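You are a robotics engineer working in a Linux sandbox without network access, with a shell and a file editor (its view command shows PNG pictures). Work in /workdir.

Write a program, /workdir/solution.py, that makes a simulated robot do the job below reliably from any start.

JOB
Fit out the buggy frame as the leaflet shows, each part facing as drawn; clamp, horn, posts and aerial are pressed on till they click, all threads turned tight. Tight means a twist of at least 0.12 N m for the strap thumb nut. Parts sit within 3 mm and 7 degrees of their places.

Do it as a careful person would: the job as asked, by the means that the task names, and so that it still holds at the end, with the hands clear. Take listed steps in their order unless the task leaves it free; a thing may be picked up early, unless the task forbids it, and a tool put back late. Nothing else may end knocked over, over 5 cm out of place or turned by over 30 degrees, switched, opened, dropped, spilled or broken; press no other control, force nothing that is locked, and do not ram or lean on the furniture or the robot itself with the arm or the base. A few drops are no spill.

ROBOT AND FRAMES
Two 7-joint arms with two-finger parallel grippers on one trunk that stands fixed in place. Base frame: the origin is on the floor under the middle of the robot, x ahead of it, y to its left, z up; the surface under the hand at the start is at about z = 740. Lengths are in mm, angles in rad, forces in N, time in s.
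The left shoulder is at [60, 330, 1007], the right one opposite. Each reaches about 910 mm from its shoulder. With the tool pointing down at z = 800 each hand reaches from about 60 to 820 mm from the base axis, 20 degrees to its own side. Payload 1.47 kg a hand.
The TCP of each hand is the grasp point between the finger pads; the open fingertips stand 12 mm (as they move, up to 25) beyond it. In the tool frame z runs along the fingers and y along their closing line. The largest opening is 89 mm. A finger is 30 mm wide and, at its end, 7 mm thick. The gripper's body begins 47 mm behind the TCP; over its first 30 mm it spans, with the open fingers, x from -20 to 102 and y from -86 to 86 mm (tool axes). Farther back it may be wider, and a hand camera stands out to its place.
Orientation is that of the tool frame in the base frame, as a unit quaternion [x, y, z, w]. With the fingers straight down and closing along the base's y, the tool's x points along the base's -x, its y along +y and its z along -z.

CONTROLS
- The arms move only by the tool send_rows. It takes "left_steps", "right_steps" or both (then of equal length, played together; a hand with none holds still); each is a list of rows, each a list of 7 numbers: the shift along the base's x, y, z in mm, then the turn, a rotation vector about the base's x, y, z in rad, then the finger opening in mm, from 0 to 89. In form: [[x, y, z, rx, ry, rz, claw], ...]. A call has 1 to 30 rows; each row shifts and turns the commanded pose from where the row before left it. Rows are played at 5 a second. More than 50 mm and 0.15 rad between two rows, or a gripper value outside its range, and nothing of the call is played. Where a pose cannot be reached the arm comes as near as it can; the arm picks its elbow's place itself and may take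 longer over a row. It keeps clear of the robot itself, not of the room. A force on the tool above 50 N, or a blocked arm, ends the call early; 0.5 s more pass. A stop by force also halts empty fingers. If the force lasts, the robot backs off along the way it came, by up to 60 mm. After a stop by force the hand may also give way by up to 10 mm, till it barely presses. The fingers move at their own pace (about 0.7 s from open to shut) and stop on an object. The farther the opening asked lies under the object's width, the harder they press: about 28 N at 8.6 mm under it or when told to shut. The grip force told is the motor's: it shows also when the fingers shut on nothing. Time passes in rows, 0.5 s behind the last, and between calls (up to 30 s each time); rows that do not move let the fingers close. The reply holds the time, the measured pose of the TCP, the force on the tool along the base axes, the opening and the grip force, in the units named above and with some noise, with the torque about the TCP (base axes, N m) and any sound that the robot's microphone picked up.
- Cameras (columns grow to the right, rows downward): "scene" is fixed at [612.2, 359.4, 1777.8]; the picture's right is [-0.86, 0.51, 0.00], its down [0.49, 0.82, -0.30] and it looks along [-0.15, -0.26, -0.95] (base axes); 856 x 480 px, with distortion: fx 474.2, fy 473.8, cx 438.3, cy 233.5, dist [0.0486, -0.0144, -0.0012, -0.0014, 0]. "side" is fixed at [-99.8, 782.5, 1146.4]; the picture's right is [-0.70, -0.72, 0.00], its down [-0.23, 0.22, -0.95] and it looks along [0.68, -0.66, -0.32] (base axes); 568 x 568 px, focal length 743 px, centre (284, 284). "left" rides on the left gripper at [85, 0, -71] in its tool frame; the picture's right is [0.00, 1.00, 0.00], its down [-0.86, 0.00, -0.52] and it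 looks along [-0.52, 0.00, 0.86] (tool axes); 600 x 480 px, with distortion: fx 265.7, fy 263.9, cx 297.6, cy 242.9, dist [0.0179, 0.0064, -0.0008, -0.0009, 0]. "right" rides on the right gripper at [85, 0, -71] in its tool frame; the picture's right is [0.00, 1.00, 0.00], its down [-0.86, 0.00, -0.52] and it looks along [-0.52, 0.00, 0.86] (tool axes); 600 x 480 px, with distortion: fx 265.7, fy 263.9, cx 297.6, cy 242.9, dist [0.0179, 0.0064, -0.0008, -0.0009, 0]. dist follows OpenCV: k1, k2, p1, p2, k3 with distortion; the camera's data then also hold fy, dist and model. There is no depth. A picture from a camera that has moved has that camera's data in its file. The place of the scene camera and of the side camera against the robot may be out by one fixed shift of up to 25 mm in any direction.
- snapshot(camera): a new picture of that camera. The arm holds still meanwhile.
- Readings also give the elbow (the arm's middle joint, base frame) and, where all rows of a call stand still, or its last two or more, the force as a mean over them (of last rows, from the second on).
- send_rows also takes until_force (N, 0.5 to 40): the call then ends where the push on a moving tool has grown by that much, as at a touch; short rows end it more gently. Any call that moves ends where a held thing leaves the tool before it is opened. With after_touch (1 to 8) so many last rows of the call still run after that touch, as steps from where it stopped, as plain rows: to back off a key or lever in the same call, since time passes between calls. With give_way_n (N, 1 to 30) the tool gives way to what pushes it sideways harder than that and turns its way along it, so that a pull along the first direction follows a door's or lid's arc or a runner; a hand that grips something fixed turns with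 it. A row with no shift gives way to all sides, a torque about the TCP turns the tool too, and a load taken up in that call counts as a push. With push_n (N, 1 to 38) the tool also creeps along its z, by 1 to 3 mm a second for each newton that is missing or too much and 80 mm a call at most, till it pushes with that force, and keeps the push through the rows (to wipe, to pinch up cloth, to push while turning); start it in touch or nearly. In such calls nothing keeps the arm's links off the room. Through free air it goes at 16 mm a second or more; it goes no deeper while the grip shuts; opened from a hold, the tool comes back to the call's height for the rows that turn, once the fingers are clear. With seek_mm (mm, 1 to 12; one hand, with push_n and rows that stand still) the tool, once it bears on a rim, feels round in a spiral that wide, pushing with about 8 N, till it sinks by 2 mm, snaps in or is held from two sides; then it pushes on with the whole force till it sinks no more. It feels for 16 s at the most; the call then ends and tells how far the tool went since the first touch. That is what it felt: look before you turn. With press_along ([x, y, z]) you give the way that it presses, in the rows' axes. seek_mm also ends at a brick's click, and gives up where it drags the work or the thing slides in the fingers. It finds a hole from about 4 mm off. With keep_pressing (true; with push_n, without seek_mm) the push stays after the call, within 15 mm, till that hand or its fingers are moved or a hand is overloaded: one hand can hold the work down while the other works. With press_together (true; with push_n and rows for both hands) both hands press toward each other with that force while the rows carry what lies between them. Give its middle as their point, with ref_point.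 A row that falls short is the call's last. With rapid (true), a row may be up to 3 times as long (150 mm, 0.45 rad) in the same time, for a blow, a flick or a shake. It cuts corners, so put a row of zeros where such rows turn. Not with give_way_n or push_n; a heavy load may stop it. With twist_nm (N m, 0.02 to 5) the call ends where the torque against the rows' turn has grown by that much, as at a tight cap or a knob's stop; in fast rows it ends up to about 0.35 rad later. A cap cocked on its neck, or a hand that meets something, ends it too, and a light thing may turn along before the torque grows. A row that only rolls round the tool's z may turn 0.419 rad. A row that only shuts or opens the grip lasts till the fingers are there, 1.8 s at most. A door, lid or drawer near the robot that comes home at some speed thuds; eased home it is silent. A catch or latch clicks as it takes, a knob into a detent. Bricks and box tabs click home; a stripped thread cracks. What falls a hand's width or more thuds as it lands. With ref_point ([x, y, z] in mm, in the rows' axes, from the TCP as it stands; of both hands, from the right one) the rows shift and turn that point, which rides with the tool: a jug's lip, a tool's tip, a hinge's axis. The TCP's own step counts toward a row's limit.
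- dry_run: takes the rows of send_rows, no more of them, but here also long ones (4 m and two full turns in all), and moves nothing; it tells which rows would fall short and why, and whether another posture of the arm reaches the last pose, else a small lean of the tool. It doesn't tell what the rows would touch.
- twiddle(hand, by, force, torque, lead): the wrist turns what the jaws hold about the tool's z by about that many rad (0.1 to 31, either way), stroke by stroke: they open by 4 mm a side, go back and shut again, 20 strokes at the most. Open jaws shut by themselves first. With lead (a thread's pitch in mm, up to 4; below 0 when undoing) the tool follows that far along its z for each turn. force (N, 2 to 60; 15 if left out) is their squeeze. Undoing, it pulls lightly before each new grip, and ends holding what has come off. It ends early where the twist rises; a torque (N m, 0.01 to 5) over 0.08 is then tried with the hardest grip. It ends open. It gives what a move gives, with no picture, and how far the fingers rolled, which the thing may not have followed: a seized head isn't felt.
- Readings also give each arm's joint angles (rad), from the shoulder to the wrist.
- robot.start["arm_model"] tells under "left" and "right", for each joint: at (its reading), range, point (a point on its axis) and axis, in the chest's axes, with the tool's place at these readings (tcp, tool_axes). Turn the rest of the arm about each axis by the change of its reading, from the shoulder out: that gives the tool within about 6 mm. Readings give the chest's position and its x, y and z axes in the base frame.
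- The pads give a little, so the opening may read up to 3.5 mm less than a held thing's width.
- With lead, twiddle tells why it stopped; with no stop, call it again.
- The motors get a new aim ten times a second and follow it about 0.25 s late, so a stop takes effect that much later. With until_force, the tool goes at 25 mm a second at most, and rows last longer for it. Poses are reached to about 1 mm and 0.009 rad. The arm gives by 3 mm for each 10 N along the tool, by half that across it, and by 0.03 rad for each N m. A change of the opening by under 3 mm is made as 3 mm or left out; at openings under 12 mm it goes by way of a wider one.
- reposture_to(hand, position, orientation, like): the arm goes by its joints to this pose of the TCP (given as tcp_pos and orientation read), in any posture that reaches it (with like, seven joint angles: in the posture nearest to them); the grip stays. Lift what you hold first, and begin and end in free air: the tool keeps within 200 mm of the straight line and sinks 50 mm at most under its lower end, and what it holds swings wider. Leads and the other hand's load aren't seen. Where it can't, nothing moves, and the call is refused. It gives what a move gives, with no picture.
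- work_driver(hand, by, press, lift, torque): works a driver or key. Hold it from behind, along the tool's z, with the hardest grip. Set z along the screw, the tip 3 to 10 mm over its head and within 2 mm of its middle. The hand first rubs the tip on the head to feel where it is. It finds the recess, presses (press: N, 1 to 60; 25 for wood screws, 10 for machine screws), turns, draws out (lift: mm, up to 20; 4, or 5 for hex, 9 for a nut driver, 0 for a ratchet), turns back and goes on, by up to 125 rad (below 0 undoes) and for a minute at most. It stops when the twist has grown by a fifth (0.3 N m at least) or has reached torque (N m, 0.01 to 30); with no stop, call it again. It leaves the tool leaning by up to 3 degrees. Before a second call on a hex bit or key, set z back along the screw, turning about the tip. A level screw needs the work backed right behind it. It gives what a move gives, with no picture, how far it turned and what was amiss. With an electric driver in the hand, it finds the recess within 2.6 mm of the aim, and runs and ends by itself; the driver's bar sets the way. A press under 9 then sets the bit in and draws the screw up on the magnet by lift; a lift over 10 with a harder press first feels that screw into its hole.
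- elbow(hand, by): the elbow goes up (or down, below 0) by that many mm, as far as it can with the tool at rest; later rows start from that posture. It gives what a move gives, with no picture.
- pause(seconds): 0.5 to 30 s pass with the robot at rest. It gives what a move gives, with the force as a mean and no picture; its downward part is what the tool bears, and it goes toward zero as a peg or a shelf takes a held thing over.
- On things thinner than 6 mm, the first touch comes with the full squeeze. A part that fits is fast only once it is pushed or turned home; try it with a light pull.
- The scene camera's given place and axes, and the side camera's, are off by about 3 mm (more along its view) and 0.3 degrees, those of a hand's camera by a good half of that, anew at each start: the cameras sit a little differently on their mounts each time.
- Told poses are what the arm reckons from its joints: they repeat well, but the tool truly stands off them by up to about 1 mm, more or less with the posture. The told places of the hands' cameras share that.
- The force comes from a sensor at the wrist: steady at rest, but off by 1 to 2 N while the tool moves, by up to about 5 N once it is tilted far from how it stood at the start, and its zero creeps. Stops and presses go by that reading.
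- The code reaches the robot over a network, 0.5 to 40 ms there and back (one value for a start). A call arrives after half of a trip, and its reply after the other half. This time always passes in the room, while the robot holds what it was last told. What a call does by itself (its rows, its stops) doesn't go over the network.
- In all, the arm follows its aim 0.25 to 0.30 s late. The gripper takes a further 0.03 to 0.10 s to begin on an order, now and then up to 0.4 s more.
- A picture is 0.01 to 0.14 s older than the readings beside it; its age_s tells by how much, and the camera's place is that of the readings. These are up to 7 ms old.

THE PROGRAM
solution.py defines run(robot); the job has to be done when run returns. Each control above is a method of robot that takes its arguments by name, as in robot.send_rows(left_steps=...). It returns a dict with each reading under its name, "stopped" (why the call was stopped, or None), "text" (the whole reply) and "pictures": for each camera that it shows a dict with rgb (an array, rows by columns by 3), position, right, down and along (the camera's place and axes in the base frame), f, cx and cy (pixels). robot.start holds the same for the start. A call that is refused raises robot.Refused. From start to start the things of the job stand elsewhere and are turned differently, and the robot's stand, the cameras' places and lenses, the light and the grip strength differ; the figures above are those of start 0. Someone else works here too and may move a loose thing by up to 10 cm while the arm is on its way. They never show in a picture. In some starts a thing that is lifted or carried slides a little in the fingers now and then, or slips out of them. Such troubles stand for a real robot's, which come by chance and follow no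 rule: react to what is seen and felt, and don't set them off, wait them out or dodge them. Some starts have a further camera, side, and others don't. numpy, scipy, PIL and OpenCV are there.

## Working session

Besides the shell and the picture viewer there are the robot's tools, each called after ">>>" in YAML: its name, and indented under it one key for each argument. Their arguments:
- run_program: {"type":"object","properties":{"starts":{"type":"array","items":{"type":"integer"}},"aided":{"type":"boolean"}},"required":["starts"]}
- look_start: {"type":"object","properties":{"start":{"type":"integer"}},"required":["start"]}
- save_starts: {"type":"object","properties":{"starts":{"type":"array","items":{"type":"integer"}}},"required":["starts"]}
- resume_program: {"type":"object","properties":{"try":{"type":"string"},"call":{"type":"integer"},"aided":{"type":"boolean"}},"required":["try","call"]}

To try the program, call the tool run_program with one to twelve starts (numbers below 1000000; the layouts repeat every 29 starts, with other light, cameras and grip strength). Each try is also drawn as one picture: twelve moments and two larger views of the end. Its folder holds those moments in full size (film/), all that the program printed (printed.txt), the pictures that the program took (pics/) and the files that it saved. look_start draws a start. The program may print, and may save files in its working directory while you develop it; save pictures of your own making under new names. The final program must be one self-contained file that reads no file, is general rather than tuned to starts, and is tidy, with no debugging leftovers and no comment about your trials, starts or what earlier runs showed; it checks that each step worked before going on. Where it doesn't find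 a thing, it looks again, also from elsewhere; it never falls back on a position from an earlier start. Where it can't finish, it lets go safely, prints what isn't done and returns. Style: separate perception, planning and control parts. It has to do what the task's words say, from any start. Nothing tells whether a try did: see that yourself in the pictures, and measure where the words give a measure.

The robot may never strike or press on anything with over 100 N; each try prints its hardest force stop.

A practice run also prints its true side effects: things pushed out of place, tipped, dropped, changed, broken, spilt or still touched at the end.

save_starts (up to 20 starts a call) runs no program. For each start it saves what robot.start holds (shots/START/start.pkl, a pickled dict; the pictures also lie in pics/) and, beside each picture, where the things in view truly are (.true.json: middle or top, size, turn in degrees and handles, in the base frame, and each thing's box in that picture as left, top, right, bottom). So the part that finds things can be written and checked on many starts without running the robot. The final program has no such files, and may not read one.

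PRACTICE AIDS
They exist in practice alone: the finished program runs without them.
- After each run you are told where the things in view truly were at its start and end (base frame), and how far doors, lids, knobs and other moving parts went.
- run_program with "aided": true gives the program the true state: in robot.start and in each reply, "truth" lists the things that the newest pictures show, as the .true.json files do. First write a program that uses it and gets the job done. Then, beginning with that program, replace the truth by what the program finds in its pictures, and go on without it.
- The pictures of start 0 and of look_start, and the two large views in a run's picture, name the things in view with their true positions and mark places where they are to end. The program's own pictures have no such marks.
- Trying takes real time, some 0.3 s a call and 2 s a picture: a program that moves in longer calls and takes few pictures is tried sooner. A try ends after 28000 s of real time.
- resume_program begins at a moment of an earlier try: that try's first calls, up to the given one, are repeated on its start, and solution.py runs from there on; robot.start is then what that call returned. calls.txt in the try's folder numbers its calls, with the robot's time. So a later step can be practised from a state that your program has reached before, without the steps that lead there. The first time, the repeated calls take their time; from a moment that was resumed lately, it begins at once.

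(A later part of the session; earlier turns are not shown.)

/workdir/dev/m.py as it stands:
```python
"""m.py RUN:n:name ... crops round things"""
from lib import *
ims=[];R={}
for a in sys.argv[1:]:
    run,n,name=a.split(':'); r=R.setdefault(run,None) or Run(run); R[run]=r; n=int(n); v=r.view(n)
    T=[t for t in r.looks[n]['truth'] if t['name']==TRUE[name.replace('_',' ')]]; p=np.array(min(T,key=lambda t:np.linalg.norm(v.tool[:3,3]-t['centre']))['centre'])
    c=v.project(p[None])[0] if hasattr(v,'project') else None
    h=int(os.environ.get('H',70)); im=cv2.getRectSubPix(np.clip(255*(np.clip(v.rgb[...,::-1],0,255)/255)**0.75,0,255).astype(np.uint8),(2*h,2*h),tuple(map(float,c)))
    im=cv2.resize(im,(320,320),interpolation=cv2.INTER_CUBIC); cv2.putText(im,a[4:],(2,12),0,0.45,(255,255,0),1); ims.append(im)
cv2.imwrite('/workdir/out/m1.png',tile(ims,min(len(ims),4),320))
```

```bash
cd /workdir; export OMP_NUM_THREADS=1 OPENBLAS_NUM_THREADS=1; H=55 python3 dev/m.py 036_start145:129:short_stay 036_start150:220:short_stay 036_start148:152:nut 036_start147:148:horn 036_start147:419:nut 036_start147:420:nut 036_start147:422:nut 036_start147:417:nut; sed -n 100,193p dev/src/d_search.py; sed -n 333,350p dev/src/d_search.py; sed -n 405,446p dev/src/d_search.py
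```

```text
def few_points(shape, place, count=40):
    return carry(place, shape.skin[::len(shape.skin) // count + 1])


LYING = (3, 3, 0.2, 0.002, 0.002, 0.08)
LEANING = (3, 3, 4, 0.2, 0.2, 0.1)


def preference(views, first, second, others):
    """How clearly the views show the first bodies rather than the second ones, from -1 to 1."""
    votes = [np.zeros(1)]
    for view in views:
        mask = view.covered(first + second, 0) * view.open
        stride = int(np.sqrt(mask.sum() / 3000)) + 1
        mask = mask[::stride, ::stride] > 0
        if mask.any():
            rays, colours = view.rays(stride * np.argwhere(mask)[:, ::-1]), np.zeros((2, *mask.shape), int)
            for image, bodies in zip(colours, (first, second)):
                image[mask] = cast(bodies + others, view.eye, rays)[1]
            differ = cv2.morphologyEx(np.uint8(colours[0] != colours[1]), cv2.MORPH_OPEN, np.ones((2, 2))) > 0
            matches = np.take_along_axis(np.array([view.match(name)[::stride, ::stride] for name in PALETTE]),
                                         colours, 0)
            votes.append((matches[0] - matches[1])[differ])
    votes = np.hstack(votes)
    return votes.sum() / (np.abs(votes).sum() + 0.03 * len(votes) + 5)


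def judged(thing, views, others, freedom, expected=False):
    """The thing fitted to the views together, with a score from 0 to 1 for its outline and colours.

    If it is expected there, like colours round it do not count against it.
    """
    shape = thing.kind.shape
    fit = fit_pose(shape, thing.place, views, freedom, [view.gripper + others for view in views],
                   slack=0.7 * (len(views) > 1))
    colours = np.mean([likeness(shape, [fit.place], view)[0] for view in views])
    if expected and colours < 0.7:
        colours = max(colours, 0.7 * preference(views, [(shape, fit.place)], [], others))
    odds = 0.85 if fit.place[2, 2] < -0.9 else 1.0  # a plain underside fits almost any face
    return Thing(thing.name, fit.place, odds * np.sqrt(fit.share * max(colours, 0)))


def triangulated(thing, views):
    """A thing's pose, moved to where the lines of sight to it meet."""
    shape, normal, pull = thing.kind.shape, 0.002 * np.eye(3), np.zeros(3)
    for view in views:
        sight = unit(carry(likeness(shape, [thing.place], view, 25)[1], shape.middle) - view.eye)
        across = np.eye(3) - np.outer(sight, sight)
        normal, pull = normal + across, pull + across @ (view.eye - thing.middle)
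    return shifted(thing.place, np.linalg.solve(normal, pull))


def leaning(lying, views, others, level):
    """A thing that was fitted as lying flat, or a pose leaning on others that the views show better."""
    shape, best, tilts = lying.kind.shape, lying, [np.zeros(3)]
    if shape.radius < 30:
        tilts += [angle * turn(Z * way * np.pi / 3) @ X for angle in (0.35, 0.8) for way in range(6)]
    for start, tilt in itertools.product((lying.place, triangulated(lying, views)), tilts):
        thing = Thing(lying.name, turned(start, tilt, carry(start, shape.middle)))
        for _ in range(2):
            thing = judged(thing, views, others, LEANING, True)
        lowest = carry(thing.place, shape.corners)[:, 2].min()
        if thing.score > max(best.score, lying.score + 0.04) and lowest > level - 1.5:
            best = thing
    return best if best is lying else likeliest(best, best.lookalikes(), views, others, LEANING)


def likeliest(best, rivals, views, others, freedom):
    """A fitted thing, or the one of its rivals that the views clearly show better."""
    for rival in rivals:
        rival = judged(rival, views, others, freedom, True)
        lead, needed = rival.score - best.score, 0.3 * (best.place[2, 2] > -0.9)
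        if lead > -0.15 and 3 * lead + preference(views, [rival.body], [best.body], others) > needed:
            best = rival
    return best


def fit_held(thing, view, pads, others):
    """Fits a thing that is held at a point between the pads, and may have slid down or tipped there."""
    line = view.tool[:3, 1]
    down = unit(line * line[2] - Z)
    pivot, choices = carry(inverse(thing.place), pads), []
    for slide, tip in ((0, 0), (4.5, 0), (9, 0), (0, 0.35), (0, -0.35), (0, 0.7), (0, -0.7)):
        if tip and max(choice[1].share for choice in choices) > 0.4:
            break
        start = shifted(turned(thing.place, tip * line, pads), slide * down)
        axes = np.array([np.cross(line, down), line, down]).T if slide else view.tool[:3, :3]
        freedom = (0.5, 0.6, 1.5, 0.012, 0.02, 0.015) if slide else (1.5, 0.6, 0.15, 0.012, 0.05, 0.015)
        fit = fit_pose(thing.kind.shape, start, [view], freedom, [view.gripper + others], axes, pivot, 10)
        aside = (carry(fit.place, pivot) - carry(start, pivot)) @ axes[:, 0]
        doubt = 0.02 * aside ** 2 + (0.12 + 0.005 * slide if slide else 0.3 * bool(tip))
        choices.append((fit.share - doubt, fit))
    return max(choices, key=lambda choice: choice[0])[1]
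    def find(self, wanted, views, region, least, usual=True):
        """Adds those of the wanted things (names, repeated as often as they occur) that the views show."""
        wanted, known = list(wanted), self.bodies()
        bases = self.named("rack", "cradle") if usual else self.things
        levels = ROUGH.heights([thing.body for thing in bases], self.level)
        found = [thing for name in dict.fromkeys(wanted) for thing in search(
            name, KINDS[name].rests[:KINDS[name].usual if usual else None], views, region, levels, known, 8)]
        added = []
        for thing in sorted(found, key=lambda thing: -thing.score):
            rivals = added + [other for other in self.things if other.kind.key == thing.kind.key]
            if thing.name in wanted and thing.score > least and all(overlap(thing, other) < 0.3 for other in rivals):
                wanted.remove(thing.name)
                added.append(thing)
        self.things += added
        explained = ROUGH.grown(ROUGH.heights([thing.body for thing in added], 0), 20) > 0
        self.unknown[explained & (self.unknown <= self.level + CLUTTER)] = self.level
        return added

    def ground(self, thing):
        """The heights of the table and of the larger things that a thing might lie on."""
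        return ROUGH.heights([other.body for other in self.things
                              if other.kind.shape.radius > thing.kind.shape.radius], self.level)

    def unsettled(self, thing):
        """Whether a thing is at the edge of another, so that it may lean."""
        ground, skin = self.ground(thing), carry(thing.place, thing.kind.shape.skin)
        cells, heights = ROUGH.index(skin), skin[:, 2]
        return ((heights - ROUGH.grown(ground, 4)[cells]).min() < -2
                or (heights - ground[cells])[heights < heights.min() + 3].max() > 5)

    def refit(self, thing, views):
        """Brings a thing's pose up to date from close views, its lean too if there are several."""
        others = self.bodies(thing)
        best = judged(thing, views, others, LYING, True)
        rivals = best.lookalikes()
        if best.score < 0.5:
            rivals += search(thing.name, thing.kind.rests, views, ROUGH.around(thing.middle, 30),
                             self.ground(thing), others, 2)[:2]
        best = likeliest(best, rivals, views, others, LYING)
        if len(views) > 1:
            best = leaning(best, views, others, self.level)
        if best.score < 0.38 or any(overlap(best, twin) > 0.5 for twin in self.named(thing.name) if twin is not thing):
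            return False
        thing.place, thing.score = best.place, best.score
        return True

    def review(self, view, centre, *without):
        """Follows the loose things round a point that have moved, and forgets those that are gone."""
        for thing in self.named("rack", "cradle", *(step.name for step in STEPS)):
            if thing.seated or thing in without or np.linalg.norm(thing.middle - centre) > 160:
                continue
            nearer = [other.body for other in self.things
                      if other is not thing and other.middle[2] > thing.middle[2] - 3]
            shown = view.read(view.open * (1 - view.covered(nearer, 0)), few_points(*thing.body)[None]).mean()
            if shown > 0.75 and likeness(thing.kind.shape, [thing.place], view, 8)[0] < 0.2:
                note("    review:", thing.name, "has moved")  # DEV
                self.forget(thing)
                self.find([thing.name], [view], ROUGH.around(thing.middle, 130), 0.55)

    def move_frame(self, place):
```

View /workdir/out/m1.png

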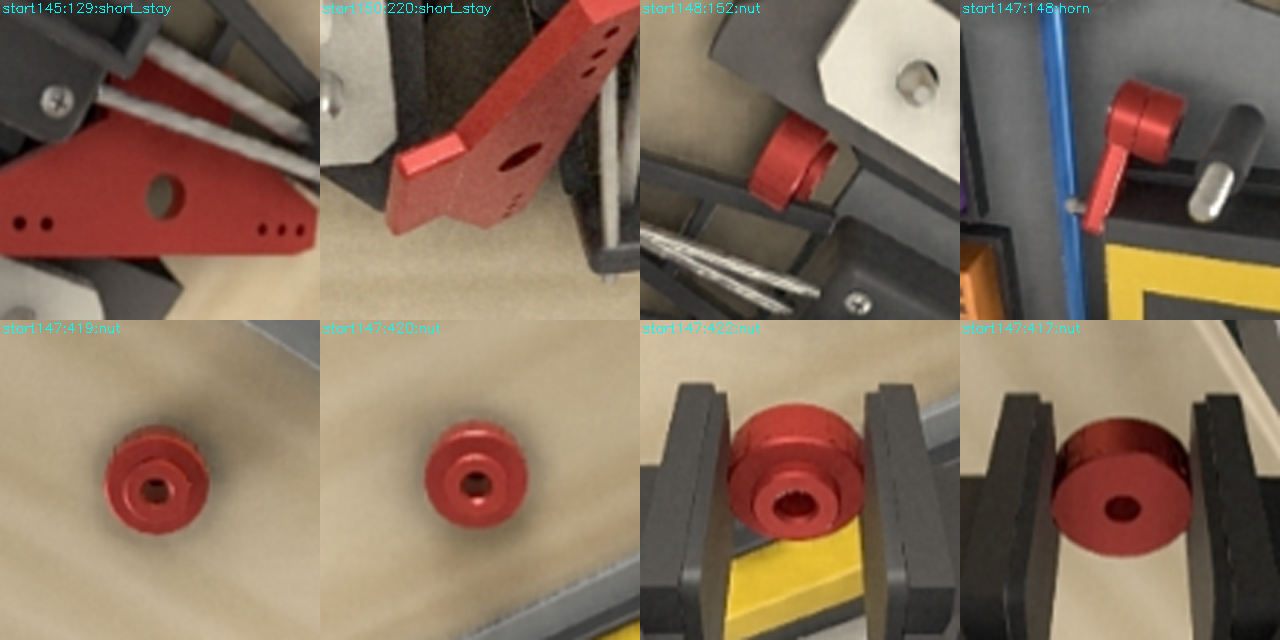

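```bash
cd /workdir; wc -l dev/src/*; cat dev/build.sh; ls runs | tail -20
```

```text
   216 dev/src/a_geometry.py
   267 dev/src/b_models.py
   280 dev/src/c_vision.py
   451 dev/src/d_search.py
   483 dev/src/e_planning.py
   673 dev/src/f_control.py
  2370 total
# build.sh            -> final program (lines marked "# DEV" are left out)
# build.sh dev [RESUME [ONLY]] -> with the hook
cd /workdir
if [ -z "$1" ]; then cat dev/src/*.py | grep -v '# DEV$' > solution.py
else cat dev/src/*.py > solution.py
  R=None; [ -n "$2" ] && [ "$2" != "-" ] && R="'/workdir/runs/$2.pkl'"
  printf '\n\nRESUME=%s\nONLY=%s\n' "$R" "${3:-None}" >> solution.py; cat dev/hook.py >> solution.py; [ -n "$EXTRA" ] && cat dev/$EXTRA >> solution.py
fi
python3 -c "import ast;ast.parse(open('/workdir/solution.py').read())"; wc -l solution.py
032_start126
033_start136
033_start137
033_start138
033_start139
033_start140
033_start141
033_start142
033_start143
033_start144
033_start160
034_start143
035_start160
036_start145
036_start146
036_start147
036_start148
036_start149
036_start150
036_start172
```

```bash
cd /workdir; cat dev/src/f_control.py
```

```text
# ======================================================================================
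# Control
# ======================================================================================

TABLE = 740.0
TIGHT = 0.18  # N m, the twist that the thumb nuts are turned to
PITCH = 1.0   # mm, of their thread
RUN_DOWN = 27  # rad that a started nut turns at least before it bears on the strap
PRESS = 40    # N, the most that a clicking part is pushed with
SETTLE = 8    # N, a push that a part does not yet slide in the fingers under
# Where a part is tried round its seat if it does not go in at once.
SPOTS = [1.1 * np.array([i + j / 2, 0.9 * j, 0]) for i in range(-3, 4) for j in range(-3, 4)]


class Mishap(Exception):
    """A move or a check went wrong; the step can be tried anew."""


class Hand:
    """One arm with its gripper and camera."""

    def __init__(self, robot, side):
        self.robot, self.side = robot, side
        self.out = 1 if side == "left" else -1
        self.arm, self.camera = Arm(robot.start, side), Camera()
        self.thing = self.hold = self.width = None  # what it holds, its pose in the tool's axes, its width
        self.square = False                         # whether that grip is good for seating the thing
        self.parked = self.clicked = False
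        self.claw = 89.0
        self.read(robot.start)

    def read(self, reply):
        self.reply = reply
        orientation = Rotation.from_quat(reply[self.side + "_orientation"])
        self.tool = pose(reply[self.side + "_tcp_pos"], orientation.as_matrix())
        self.angles = np.array(reply[self.side + "_joint angles"])
        self.opening = reply[self.side + "_opening"]
        self.load = reply[self.side + "_contact_force"][2]
        self.clicked |= any(sound in str(reply.get("heard")) for sound in ("snap", "click"))
        if self.thing:
            self.thing.place = self.tool @ self.hold

    def order(self, control, **arguments):
        """Uses one of the robot's controls; tells why it stopped early, if it did."""
        try:
            self.read(getattr(self.robot, control)(**arguments))
        except self.robot.Refused as refusal:
            raise Mishap(f"the robot refused: {refusal}") from refusal
        return self.reply["stopped"]

    @property
    def bereft(self):
        """Whether the thing that it should hold has left the fingers."""
        return self.thing is not None and self.opening < self.width - min(6, self.width / 2)

    def rows(self, tools):
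        return [[*(b[:3, 3] - a[:3, 3]), *rotvec_of(b[:3, :3] @ a[:3, :3].T), self.claw]
                for a, b in zip([self.tool] + tools, tools)]

    def can_follow(self, tools):
        """Whether the robot reckons that the arm gets through these poses."""
        rows = self.rows(tools[::-1][::len(tools) // 30 + 1][::-1])
        try:
            return "fall short" not in self.robot.dry_run(**{self.side + "_steps": rows})["text"]
        except self.robot.Refused:
            return False

    def play(self, tools, claw=None, **options):
        """Goes through poses of the tool, one for each row; tells why it stopped early, if it did."""
        self.claw = self.claw if claw is None else float(np.clip(claw, 0, 89))
        self.parked = False
        rows = self.rows(tools)
        for first in range(0, len(rows), 30):
            stopped = self.order("send_rows", **{self.side + "_steps": rows[first:first + 30]}, **options)
            if self.bereft:
                raise Mishap(f"the {self.thing.name} slipped out of the fingers")
            if stopped:
                return stopped
        return None

    def follow(self, tools, claw=None):
        """Goes through poses in free air and comes to rest at the last one."""
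        stopped = self.play(tools + tools[-1:], claw)
        if stopped:
            raise Mishap(f"the {self.side} hand was {stopped}")
        if np.linalg.norm(self.tool[:3, 3] - tools[-1][:3, 3]) > 6 or angle_between(self.tool, tools[-1]) > 0.06:
            note("short", tools[-1][:3, 3].round(), tools[-1][:3, 2].round(2), self.tool[:3, 3].round(), round(angle_between(self.tool, tools[-1]), 2), self.angles.round(2), brief(self.reply))  # DEV
            raise Mishap(f"the {self.side} hand fell short")

    def go(self, goal, claw=None, step=30):
        self.follow(between(self.tool, goal, step=step) or [goal], claw)

    def feel(self, goal, force, step):
        """Goes to a pose till it touches; tells whether it did."""
        return bool(self.play(between(self.tool, goal, step=step) or [goal], until_force=force))

    def hover(self, goal):
        """Goes to a pose close by, and corrects what the joints' friction leaves."""
        for _ in range(3):
            self.go(goal)
            if np.linalg.norm(self.tool[:2, 3] - goal[:2, 3]) < 0.35:
                break

    def press(self, force, depth):
        """Presses down from a touch till just after a click, with that force at most and no deeper than depth.

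        The arm gives outward under such a load, so the aim leans inward, and any drift is steered out.
        """
        start = aim = self.tool[:3, 3]
        unloaded, down = self.load, 0.17 * unit((self.arm.shoulder - start) * (1, 1, 0)) - Z
        for _ in range(16):
            last = self.clicked
            step = (3 if self.load < unloaded + 30 else 1.5) * down + (start - self.tool[:3, 3]) * (0.7, 0.7, 0)
            aim = aim + step
            if self.play([shifted(self.tool, step)] * 2):
                return
            note(f"({self.load:.0f}N {self.tool[2, 3] - start[2]:.1f}{' click' * self.clicked})", end=" ")  # DEV
            if last or self.load > unloaded + force or self.tool[2, 3] < start[2] - depth:
                break
        note("press", (self.tool[:3, 3] - start).round(1), self.reply[self.side + "_contact_force"], self.clicked)  # DEV
        self.play([shifted(self.tool, share * (self.tool[:3, 3] - aim)) for share in (0.4, 0.8, 1, 1)])

    def start_thread(self):
        """Gives the held nut its first turn under a light push; tells by a light pull whether it has taken."""
        pushing, axis = shifted(self.tool, -2.5 * Z), self.thing.middle
        turns = [turned(pushing, -angle * Z, axis) for angle in np.linspace(0, 2.5, 20)]
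        self.play(turns + [shifted(turns[-1], 2.1 * Z)] * 2)
        resting, unloaded = self.tool, self.load
        self.play([shifted(resting, 3 * Z)] * 3)
        taken = self.load < unloaded - 2
        note("pull", taken, round(self.load - unloaded, 1), (self.tool[:3, 3] - resting[:3, 3]).round(1), (resting[:3, 3] - pushing[:3, 3] - 2.5 * Z).round(1))  # DEV
        if taken:
            self.play([shifted(self.tool, -3 * Z)] * 2)
        return taken

    def grip(self, claw):
        self.play([self.tool] * 2, claw)

    def look(self):
        picture = self.robot.snapshot(camera=self.side)["pictures"][self.side]
        return View(picture, self.camera, self.tool, self.opening)

    def raise_elbow(self):
        if 0.5 < abs(self.angles[2]) < np.pi - 0.5:
            self.order("elbow", hand=self.side, by=150)


class Lookout:
    """Takes the hands about, and keeps the scene up to date with their cameras."""

    # Where the left hand looks from at first: place, yaw and lean. The right one mirrors it.
    SURVEY = [((340, 130, 980), 0, 0), ((340, 390, 980), 0.6, 0), ((540, 300, 1000), 1.57, 0),
              ((540, 50, 1000), 1.57, 0), ((590, 130, 1040), 3.14, 0.42), ((590, 400, 1040), 3.14, 0.42)]

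    def __init__(self, robot):
        self.robot = robot
        self.hands = {side: Hand(robot, side) for side in ("left", "right")}
        self.scene = None

    @property
    def holder(self):
        return next((hand for hand in self.hands.values() if hand.thing), None)

    def travel(self, hand, goal, claw=None):
        for other in self.hands.values():
            if other is not hand:
                self.park(other)
        self.move(hand, goal, claw)

    def route(self, hand, goal, claw=None):
        """The best way to a pose, and whether the arm can follow it."""
        if self.scene is None:
            winding = hand.arm.winding(hand.tool, hand.angles, goal, hand.arm.solve(goal[None])[0][0])
            return between(hand.tool, goal, winding) or [goal], True
        load = few_points(hand.thing.kind.shape, hand.hold, 150) if hand.thing else None
        opening = hand.opening if claw is None else max(claw, hand.opening)
        choices = ways(hand.arm, hand.tool, hand.angles, goal, opening, load, Terrain(self.scene, hand.thing))
        best = next(choices)
        good = next(filter(hand.can_follow, itertools.chain([best], itertools.islice(choices, 14))), None)
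        note(*["route", good is not None] * (good is not best), end=" " * (good is not best))  # DEV
        return good or best, good is not None

    def unwind(self, hand):
        """Takes a hand high up before its shoulder, and the arm into its usual posture."""
        x, y, _ = hand.tool[:3, 3]
        high = tool_pose((np.clip(x, 380, 480), hand.out * max(hand.out * y, 80), 1020), lean_and_yaw(hand.tool)[1])
        hand.play(self.route(hand, high)[0])
        if hand.tool[2, 3] > 900:
            with contextlib.suppress(Mishap):
                hand.order("reposture_to", hand=hand.side, position=list(high[:3, 3]),
                           orientation=list(Rotation.from_matrix(high[:3, :3]).as_quat()),
                           like=list(hand.arm.solve(high[None])[0][0]))
        note("unwound", hand.angles.round(2), brief(hand.reply))  # DEV

    def move(self, hand, goal, claw=None):
        hand.raise_elbow()
        tools, good = self.route(hand, goal, claw)
        if not good or (abs(hand.angles[2]) > 1.4 and not hand.thing):
            self.unwind(hand)
            tools, _ = self.route(hand, goal, claw)
        try:
            hand.follow(tools, claw)
        except Mishap:
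            if not hand.bereft:
                hand.arm.barred.append(goal)
            raise

    def park(self, hand):
        if not hand.parked:
            yaw = hand.out * np.clip(hand.out * lean_and_yaw(hand.tool)[1], 0.7, 3.0)
            self.move(hand, tool_pose(PARK * (1, hand.out, 1), yaw))
            hand.parked = True

    def survey(self):
        """Looks the table over with both hands, and finds the things on it."""
        views = []
        for hand in self.hands.values():
            own = []
            for (x, y, z), yaw, lean in self.SURVEY:
                self.travel(hand, tool_pose((x, y * hand.out, z), yaw * hand.out, -lean * Y), 89)
                own.append(hand.look())
            hand.camera.calibrate(own)
            views += own
        self.scene = Scene(views, TABLE)
        self.scene.take_stock(views)
        if not self.scene.named("frame"):
            raise Mishap("the frame is not found")

    def look_at(self, point, distance, earlier=()):
        """A view of a point, if a hand can get one; a hand that holds something keeps the turn."""
        hands = [self.holder] if self.holder else self.hands.values()
        for farther in (0, 60):
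            hand, tool = vantage(hands, Terrain(self.scene, hands[0].thing if self.holder else None), point,
                                 distance + farther, [view.eye for view in earlier])
            if hand:
                self.travel(hand, tool, None if hand.thing else 89)
                return [hand.look()]
        return []

    def look_twice(self, point):
        """Two close views of a point, from different sides."""
        views = self.look_at(point, 170)
        return views + self.look_at(point, 170, views)

    def hunt(self, name):
        """Looks for a thing round where it went missing, and then all round the frame."""
        scene = self.scene
        middle = np.r_[scene.named("frame")[0].middle[:2], scene.level]
        lost = [np.r_[place[:2], scene.level] for place in scene.lost.get(name, [])]
        points = [middle + (x, y, 0) for x in (-220, -30, 160) for y in (-350, -120, 110, 340)]
        points.sort(key=lambda point: np.linalg.norm(point - (lost or [middle])[-1]))
        region = ROUGH.grown(scene.top, 24) * ROUGH.around(middle, 540) * (scene.unknown < scene.level + 60)
        region *= np.abs(ROUGH.centres[..., 1] - middle[1]) < 470
        for place in lost:
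            if sum(np.linalg.norm(place - other) < 15 for other in lost) > 2:
                region *= 1 - ROUGH.around(place, 25)
        views, doubtful = [], []
        for point, least in [(point, 0.35) for point in 3 * lost[-1:]] + [(point, 0.5) for point in points]:
            views = views[-2:] + self.look_at(point, 250, views[-2:])
            if not views:
                continue
            scene.review(views[-1], point)
            for thing in scene.find([name], views[-1:], region * ROUGH.around(point, 220), least, usual=False):
                note("hunted", name, thing.middle.round(), round(thing.score, 2))  # DEV
                close = self.look_twice(thing.middle)
                if close and scene.refit(thing, close):
                    note("studied", round(thing.score, 2), true_places(self, thing))  # DEV
                    if thing.score > 0.52:
                        return
                    doubtful += [thing] * (least < 0.5)
                scene.things.remove(thing)
                region *= 1 - ROUGH.around(thing.middle, 12)
        if not doubtful:
            raise Mishap(f"the {name} is not found")
        scene.things.append(max(doubtful, key=lambda thing: thing.score))

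    def study(self, thing):
        """Fits a thing that may lean to two close views."""
        views = self.look_twice(thing.middle)
        before = thing.place  # DEV
        if views and not self.scene.refit(thing, views):
            self.lose(thing, views)
        note_fit("studied", Fit(thing.place, thing.score), before, thing.middle); note(true_places(self, thing))  # DEV

    def lose(self, thing, views):
        """Gives up a thing's place, and looks for it in the views round there."""
        self.scene.forget(thing)
        self.scene.find([thing.name], views, ROUGH.around(thing.middle, 130), 0.6)
        raise Mishap(f"the {thing.name} is not where it was")

    def check_frame(self, view, near, play):
        """Brings the frame's pose up to date from a close view; tells whether that shows it."""
        frame = self.scene.named("frame")[0]
        fit = fit_pose(frame.kind.shape, frame.place, [view], play * np.array([1, 1, 0.2, 0.001, 0.001, 0.006]),
                       [view.gripper + self.scene.bodies(frame)], pivot=carry(inverse(frame.place), near),
                       reach=int(3 + 4 * play))
        note_fit("frame", fit, frame.place, near)  # DEV
        if fit.share > 0.3:
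            self.scene.move_frame(fit.place)
        return fit.share > 0.3

    def find_frame(self):
        """Looks for the frame from high above."""
        frame = self.scene.named("frame")[0]
< truncated lines 307-363 >
...eg.width)):
                return leg
            leg = self.plan(thing, step)
        raise Mishap(f"no grip on the {thing.name} holds good")

    def grasp(self, thing, leg):
        """Goes down to a thing and grips it; gives the hand."""
        hand, goal = self.hands[leg.side], leg.source @ leg.grip
        note(f"== {thing.name}: {leg.side} w{leg.width:.1f} last {leg.last} square {leg.square} cost {leg.cost:.1f} t={hand.reply['clock']}", [round(np.degrees(np.arccos(np.clip(-(p @ leg.grip)[2, 2], -1, 1)))) for p in (leg.source, leg.target)], end=" ")  # DEV
        wide = leg.width + Terrain(self.scene, thing).room(goal, leg.width)
        hand.go(goal @ pose(-45 * Z), wide)
        touched = hand.feel(goal, 4, 4)
        if np.linalg.norm(hand.tool[:3, 3] - goal[:3, 3]) < 3:
            if touched:
                hand.go(shifted(hand.tool, 0.8 * Z))
            hand.grip(0)
            note("grip", hand.opening, touched)  # DEV
            least = leg.width - min(4, leg.width / 2) if leg.square else 2
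            if least < hand.opening < leg.width + 2.5:
                off = carry(inverse(hand.tool), goal[:3, 3]) * (1, 0, 1)
                hand.thing, hand.hold = thing, pose(off) @ inverse(leg.grip)
                hand.width, hand.square = leg.width if leg.square else hand.opening + 1, leg.square
                if not leg.square:  # the fingers have drawn it to their middle
                    hand.hold[1, 3] -= carry(hand.hold, thing.kind.shape.middle)[1]
                return hand
            hand.grip(wide)
        note("missed by", (hand.tool[:3, 3] - goal[:3, 3]).round(1))  # DEV
        self.shunned.append(goal)
        self.scene.forget(thing)
        hand.go(hand.tool @ pose(-60 * Z))
        raise Mishap(f"the fingers missed the {thing.name}")

    def pick(self, thing, leg):
        """Grips a thing, lifts it and measures how it is held."""
        hand = self.grasp(thing, leg)
        hand.follow(between(hand.tool, shifted(hand.tool, 16 * Z), step=6) + [shifted(hand.tool, 45 * Z)])
        self.check_hold(hand, hand.look())

    def let_go(self, hand):
        """Opens a little till the thing is at rest, then as far as there is room, and backs off."""
        room = Terrain(self.scene, hand.thing).room(hand.tool, hand.width)
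        hand.thing = None
        hand.play([hand.tool] * 6, hand.width + 3)
        if room > RELEASE:
            hand.grip(hand.width + room)
        hand.play([hand.tool @ pose(-back * Z) for back in (5, 15, 35, 60, 60)])

    def put(self, hand, target):
        """Sets the held thing down on the table."""
        self.travel(hand, shifted(target, 30 * Z) @ inverse(hand.hold))
        view = hand.look()
        self.scene.review(view, hand.thing.middle, hand.thing)
        self.check_hold(hand, view)
        goal = target @ inverse(hand.hold)
        hand.go(shifted(goal, 8 * Z))
        touched = hand.feel(shifted(goal, -2 * Z), 3, 1)
        note("put", touched, (hand.tool[:3, 3] - goal[:3, 3]).round(1))  # DEV
        self.let_go(hand)

    def put_aside(self, hand, target):
        """Sets the held thing down on the table, and looks how it came to rest."""
        thing = hand.thing
        self.put(hand, target)
        self.scene.forget(thing)
        views = self.look_twice(thing.middle)
        for found in self.scene.find([thing.name], views, ROUGH.around(thing.middle, 50), 0.55, usual=False):
            self.scene.refit(found, views)
            self.scene.lost[thing.name].pop()
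            note("rests", round(found.score, 2), found.place[2, :3].round(2), true_places(self, found))  # DEV


class Job(Handler):
    """Fits the parts one after the other."""

    def aim(self, hand, step, variant, play):
        """Measures the frame and the held thing in one view; gives the tool's pose that seats the thing."""
        view = hand.look()
        if not self.check_frame(view, self.scene.seat(step)[:3, 3], play) and play > 1:
            self.find_frame()
            raise Mishap("the frame is not where it was")
        self.check_hold(hand, view)
        return self.scene.seat(step) @ variant @ inverse(hand.hold)

    def align(self, hand, step, variant):
        """Brings the held thing right over its seat; gives the tool's pose that seats it."""
        self.travel(hand, shifted(self.scene.seat(step) @ variant, (step.entry + 25) * Z) @ inverse(hand.hold))
        goal = self.aim(hand, step, variant, 3)
        for _ in range(3):
            hand.go(shifted(goal, (step.entry + 4) * Z))
            goal = self.aim(hand, step, variant, 0.5)
            if np.linalg.norm(hand.tool[:2, 3] - goal[:2, 3]) < 0.8 and angle_between(hand.tool, goal) < 0.02:
                break
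        return goal

    @staticmethod
    def probe(hand, step, goal):
        """Lowers the held thing at its seat, and then round it, till it sinks in; tells whether it did."""
        sunk = {None: 3, "click": 0.65 * step.entry, "thread": step.entry - 0.7}[step.fastening]
        spots = np.array(SPOTS) @ turn(Z * lean_and_yaw(goal)[1]).T
        least, best = np.inf, np.zeros(3)
        for _ in range(13):
            number = np.argmin(np.linalg.norm(spots - best, axis=1) + 0.5 * np.linalg.norm(spots, axis=1))
            spot, spots = spots[number], np.delete(spots, number, 0)
            hand.hover(shifted(goal, spot + (step.entry + 3) * Z))
            note("over", (hand.tool[:2, 3] - goal[:2, 3]).round(1), end=" ")  # DEV
            hand.feel(shifted(goal, spot - 8 * Z), 3.5, 1.5)
            if sunk < hand.tool[2, 3] - goal[2, 3] < step.entry - 0.5:  # it is partly in, and may only rub
                note("rubs", round(hand.tool[2, 3] - goal[2, 3], 1), end=" ")  # DEV
                hand.feel(shifted(hand.tool, -8 * Z), 4, 1.5)
            height = hand.tool[2, 3] - goal[2, 3]
            note("down", (hand.tool[:3, 3] - goal[:3, 3]).round(1))  # DEV
            if height < sunk or hand.clicked:
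                return True
            if height < least - 0.6:
                least, best = height, spot
            hand.go(shifted(hand.tool, (step.entry + 3 - height) * Z), step=6)
        return False

    def lower(self, hand, step, variant):
        """Lowers the held thing into its seat; gives the tool's pose that would have it home."""
        for _ in range(2):
            if step.fastening == "thread":  # the wrist needs room for the nut's first turn
                wrist = hand.arm.solve((self.scene.seat(step) @ variant @ inverse(hand.hold))[None])[0][0, 6]
                variant = variant @ flat_pose(0, 0, 0, max(wrist - 0.2, 0))
            goal = self.align(hand, step, variant)
            if self.probe(hand, step, goal) and (step.fastening != "thread" or hand.start_thread()):
                return goal
            hand.go(shifted(hand.tool, 15 * Z), step=6)
        hand.square = False
        self.shunned.append(goal)
        raise Mishap(f"the {step.name} does not go into its seat")

    def tighten(self, hand, step):
        """Turns the nut in the fingers down its stud; tells whether it went all the way and is tight."""
        nut, rolled = hand.thing, 0.0
        hand.thing, hand.claw = None, hand.width + 8
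        for _ in range(5):
            stopped = hand.order("twiddle", hand=hand.side, by=31, force=15, torque=TIGHT, lead=PITCH)
            note("twiddled", (hand.tool[:3, 3] - self.scene.seat(step)[:3, 3]).round(1), brief(hand.reply))  # DEV
            rolled += hand.reply["fingers rolled"]
            if "torque" in str(stopped) and rolled > RUN_DOWN:
                hand.thing = nut
                self.let_go(hand)
                return True
            self.check_frame(hand.look(), nut.middle, 2)
            nut.place = self.scene.seat(step)
            hand.feel(tool_pose(nut.place[:3, 3] + (fingertip(hand.width) + 2.2) * Z,
                                lean_and_yaw(hand.tool)[1]), 4, 1.5)
        for _ in range(4):  # it binds: take it off again
            stopped = hand.order("twiddle", hand=hand.side, by=-31, force=15, torque=2 * TIGHT, lead=-PITCH)
            note("undone", (hand.tool[:3, 3] - self.scene.seat(step)[:3, 3]).round(1), hand.opening, brief(hand.reply))  # DEV
            if hand.opening < hand.width + 2:
                hand.thing, hand.claw, hand.square = nut, 0, False
                hand.go(shifted(hand.tool, 30 * Z), step=6)
                break
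        return False

    def press_crown(self, hand, step):
        """Presses a part home with the tips of the shut fingers."""
        tool = over_crown(hand.arm, carry(self.scene.seat(step), step.crown))
        self.travel(hand, shifted(tool, 35 * Z), 0)
        hand.hover(shifted(tool, (step.entry + 3) * Z))
        hand.feel(shifted(tool, -3 * Z), 3, 1.5)
        note("on crown", (hand.tool[:3, 3] - tool[:3, 3]).round(1))  # DEV
        hand.press(PRESS, 6)
        hand.play([shifted(hand.tool, rise * Z) for rise in (10, 25, 40)])
        hand.grip(60)

    def confirm(self, views, thing, step, height=0.0):
        """Measures a thing that was let go on its seat, so high over it; tells whether it sits right.

        A part that is yet to be pressed home may lean.
        """
        self.check_frame(views[0], thing.middle, 3)
        seat = shifted(self.scene.seat(step), height * Z)
        for least in (0.5, 0.0):
            thing.place = seat
            seen = self.scene.refit(thing, views)
            off, lean, twist = thing.misfit(seat)
            note_fit("seated", Fit(thing.place, thing.score * seen), seat, thing.middle); note(true_places(self, thing))  # DEV
            if seen and thing.score > least and off < 2.2 and twist < 0.075 and lean < (0.2 if step.crown else 0.08):
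                return True
            if least:
                views = views + self.look_at(thing.middle, 170, views)
        if not seen:
            self.lose(thing, views)
        return False

    def seat(self, hand, target, step):
        """Sets the held thing into its seat and makes it fast."""
        thing, hand.clicked = hand.thing, False
        goal = self.lower(hand, step, inverse(self.scene.seat(step)) @ target)
        if step.fastening == "thread":
            done = self.tighten(hand, step)
        elif step.fastening == "click":
            hand.press(*((SETTLE, step.entry) if step.crown else (PRESS, 9)))
            height = np.clip(hand.tool[2, 3] - goal[2, 3], 1, 3)
            self.let_go(hand)
            if step.crown and not hand.clicked and self.confirm([hand.look()], thing, step, height):
                self.press_crown(hand, step)
            done = hand.clicked
        else:
            self.let_go(hand)
            done = self.confirm([hand.look()], thing, step)
        thing.seated = done
        if step.fastening:
            if done:
                thing.place = self.scene.seat(step)
            self.check_frame(hand.look(), thing.middle, 3)
            note(true_places(self, thing))  # DEV
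        if not done:
            raise Mishap(f"the {thing.name} is not home")

    def straighten(self, thing, step):
        """Sets a part upright that leans in its slot."""
        hand = self.grasp(thing, self.approach(thing, step))
        goal = thing.nearest(self.scene.seat(step)) @ inverse(hand.hold)
        hand.play(between(hand.tool, shifted(goal, 1.5 * Z), step=1.5), until_force=6)
        hand.feel(shifted(goal, -2 * Z), 3, 1)
        self.let_go(hand)

    def advance(self, step):
        """Takes a step's part one leg on its way."""
        if self.holder:
            leg = self.plan(self.holder.thing, step)
        else:
            if all(thing.seated for thing in self.scene.named(step.name)):
                self.hunt(step.name)
            thing = min((thing for thing in self.scene.named(step.name) if not thing.seated),
                        key=lambda thing: np.linalg.norm(thing.middle - self.scene.seat(step)[:3, 3]))
            leg = self.approach(thing, step)
            self.pick(thing, leg)
        if leg.last:
            self.seat(self.holder, leg.target, step)
        else:
            self.put_aside(self.holder, leg.target)

    def fitted(self, step):
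        """The thing that is in a step's seat, if there is one."""
        return next((thing for thing in self.scene.named(step.name)
                     if thing.seated and thing.misfit(self.scene.seat(step))[0] < 10), None)

    def recover(self, step, mishap):
        """Tells of a mishap, and gives up a thing that has left the fingers with it."""
        print(f"{step.name}: {mishap}")
        if hand := self.holder:
            hand.order("pause", seconds=0.5)
            if hand.bereft:
                self.scene.forget(hand.thing)
                hand.thing = None

    def fit(self, step):
        """Takes a step's part to its seat, anew after each mishap."""
        self.shunned = []
        for hand in self.hands.values():
            hand.arm.barred = []
        for _ in range(18):
            try:
                self.advance(step)
            except Mishap as mishap:
                self.recover(step, mishap)
            if self.fitted(step):
                return
        raise Mishap(f"the {step.name} could not be fitted")

    def recheck(self, step):
        """Sees to it that a part which stands loosely in its slot has stayed upright."""
        for _ in range(4):
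            thing = self.fitted(step)
            try:
                views = self.look_at(thing.middle, 170)
                if not views or self.confirm(views, thing, step):
                    return
                self.straighten(thing, step)
                thing.place = self.scene.seat(step)
            except Mishap as mishap:
                thing.seated = False
                self.recover(step, mishap)
                self.fit(step)
        raise Mishap(f"the {step.name} does not stay upright")

    def withdraw(self):
        """Puts down what is still held, and takes both hands clear."""
        for _ in range(3):
            try:
                if hand := self.holder:
                    leg = Planner(self.hands, self.scene, hand.thing, grips="skew").plan()
                    if leg and not hand.bereft:
                        self.put(hand, leg.target)
                    hand.thing = None
                for hand in self.hands.values():
                    self.park(hand)
                return
            except Mishap as mishap:
                print(f"withdrawing: {mishap}")


def run(robot):
    job = Job(robot)
    tasks = [(job.fit, step) for step in STEPS] + [(job.recheck, step) for step in STEPS if step.name in STAYS]
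    try:
        job.survey()
        while tasks:
            task, step = tasks[0]
            task(step)
            tasks.pop(0)
    except Mishap as mishap:
        print(f"Giving up: {mishap}.")
    job.withdraw()
    undone = dict.fromkeys(step.name for _, step in tasks)
    print(f"Not done: {', '.join(undone)}." if undone else "All parts are fitted.")
```

```bash
cd /workdir; sed -n 303,368p dev/src/f_control.py
```

```text
    def find_frame(self):
        """Looks for the frame from high above."""
        frame = self.scene.named("frame")[0]
        found = search("frame", frame.kind.rests, self.look_at(frame.middle, 300), ROUGH.around(frame.middle, 170),
                       np.full(ROUGH.size, self.scene.level), [], 4)
        if found and found[0].score > 0.3:
            note_fit("found frame", Fit(found[0].place, found[0].score), frame.place, frame.middle)  # DEV
            self.scene.move_frame(found[0].place)

    def check_hold(self, hand, view):
        """Measures how the held thing lies in the fingers, in which it may have slid down or tipped."""
        thing, pads = hand.thing, (fingertip(hand.opening) - 6) * Z
        fit = fit_held(thing, view, carry(hand.tool, pads), self.scene.bodies(thing))
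        note_fit("held", Fit(inverse(hand.tool) @ fit.place, fit.share, fit.count), hand.hold, pads)  # DEV
        hold = inverse(hand.tool) @ fit.place
        tipped = angle_between(hold, hand.hold) > 0.2
        slid = np.linalg.norm(carry(hold @ inverse(hand.hold), pads) - pads) > 2.8
        if fit.share > 0.3:
            hand.hold, thing.place = hold, fit.place
        note(true_places(self, thing))  # DEV
        if tipped or fit.share < 0.12:
            hand.square = False
        if tipped or (slid and fit.share > 0.3):
            raise Mishap(f"the {thing.name} moved in the fingers")


class Handler(Lookout):
    """Picks things up and puts them down."""

    def __init__(self, robot):
        super().__init__(robot)
        self.shunned = []  # poses of the tool that went wrong with the present part

    def plan(self, thing, step):
        """The next leg for a thing, lying or held."""
        for grips in ("square", "skew", "cramped")[bool(self.holder and not self.holder.square):]:
            if leg := Planner(self.hands, self.scene, thing, step, self.shunned, grips).plan():
                return leg
        if not self.holder:
            self.scene.forget(thing)
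        raise Mishap(f"there is no way to take the {thing.name} to its seat")

    def approach(self, thing, step):
        """Brings a hand over the thing and measures where that lies; gives the leg to go with it."""
        if self.scene.unsettled(thing):
            self.study(thing)
        leg = self.plan(thing, step)
        for _ in range(4):
            hand, before = self.hands[leg.side], thing.place
            over, terrain = leg.source @ leg.grip @ pose(-60 * Z), Terrain(self.scene, thing)
            claws = np.minimum(leg.width + np.array([34, 24, PLAY, 6]), 89)
            self.travel(hand, over, next((c for c in claws if terrain.gaps(over[None], c) > 4), claws[-1]))
            view = hand.look()
            self.scene.review(view, thing.middle, thing)
            if not self.scene.refit(thing, [view]):
                self.lose(thing, [view])
            note_fit("lying", Fit(thing.place, thing.score), before, thing.middle); note(true_places(self, thing))  # DEV
            leg.source = thing.place @ inverse(before) @ leg.source
            if (np.linalg.norm(thing.place[:3, 3] - before[:3, 3]) < 12 and angle_between(thing.place, before) < 0.2
                    and Terrain(self.scene, thing).room(leg.source @ leg.grip, leg.width)):
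                return leg
            leg = self.plan(thing, step)
        raise Mishap(f"no grip on the {thing.name} holds good")

    def grasp(self, thing, leg):
```

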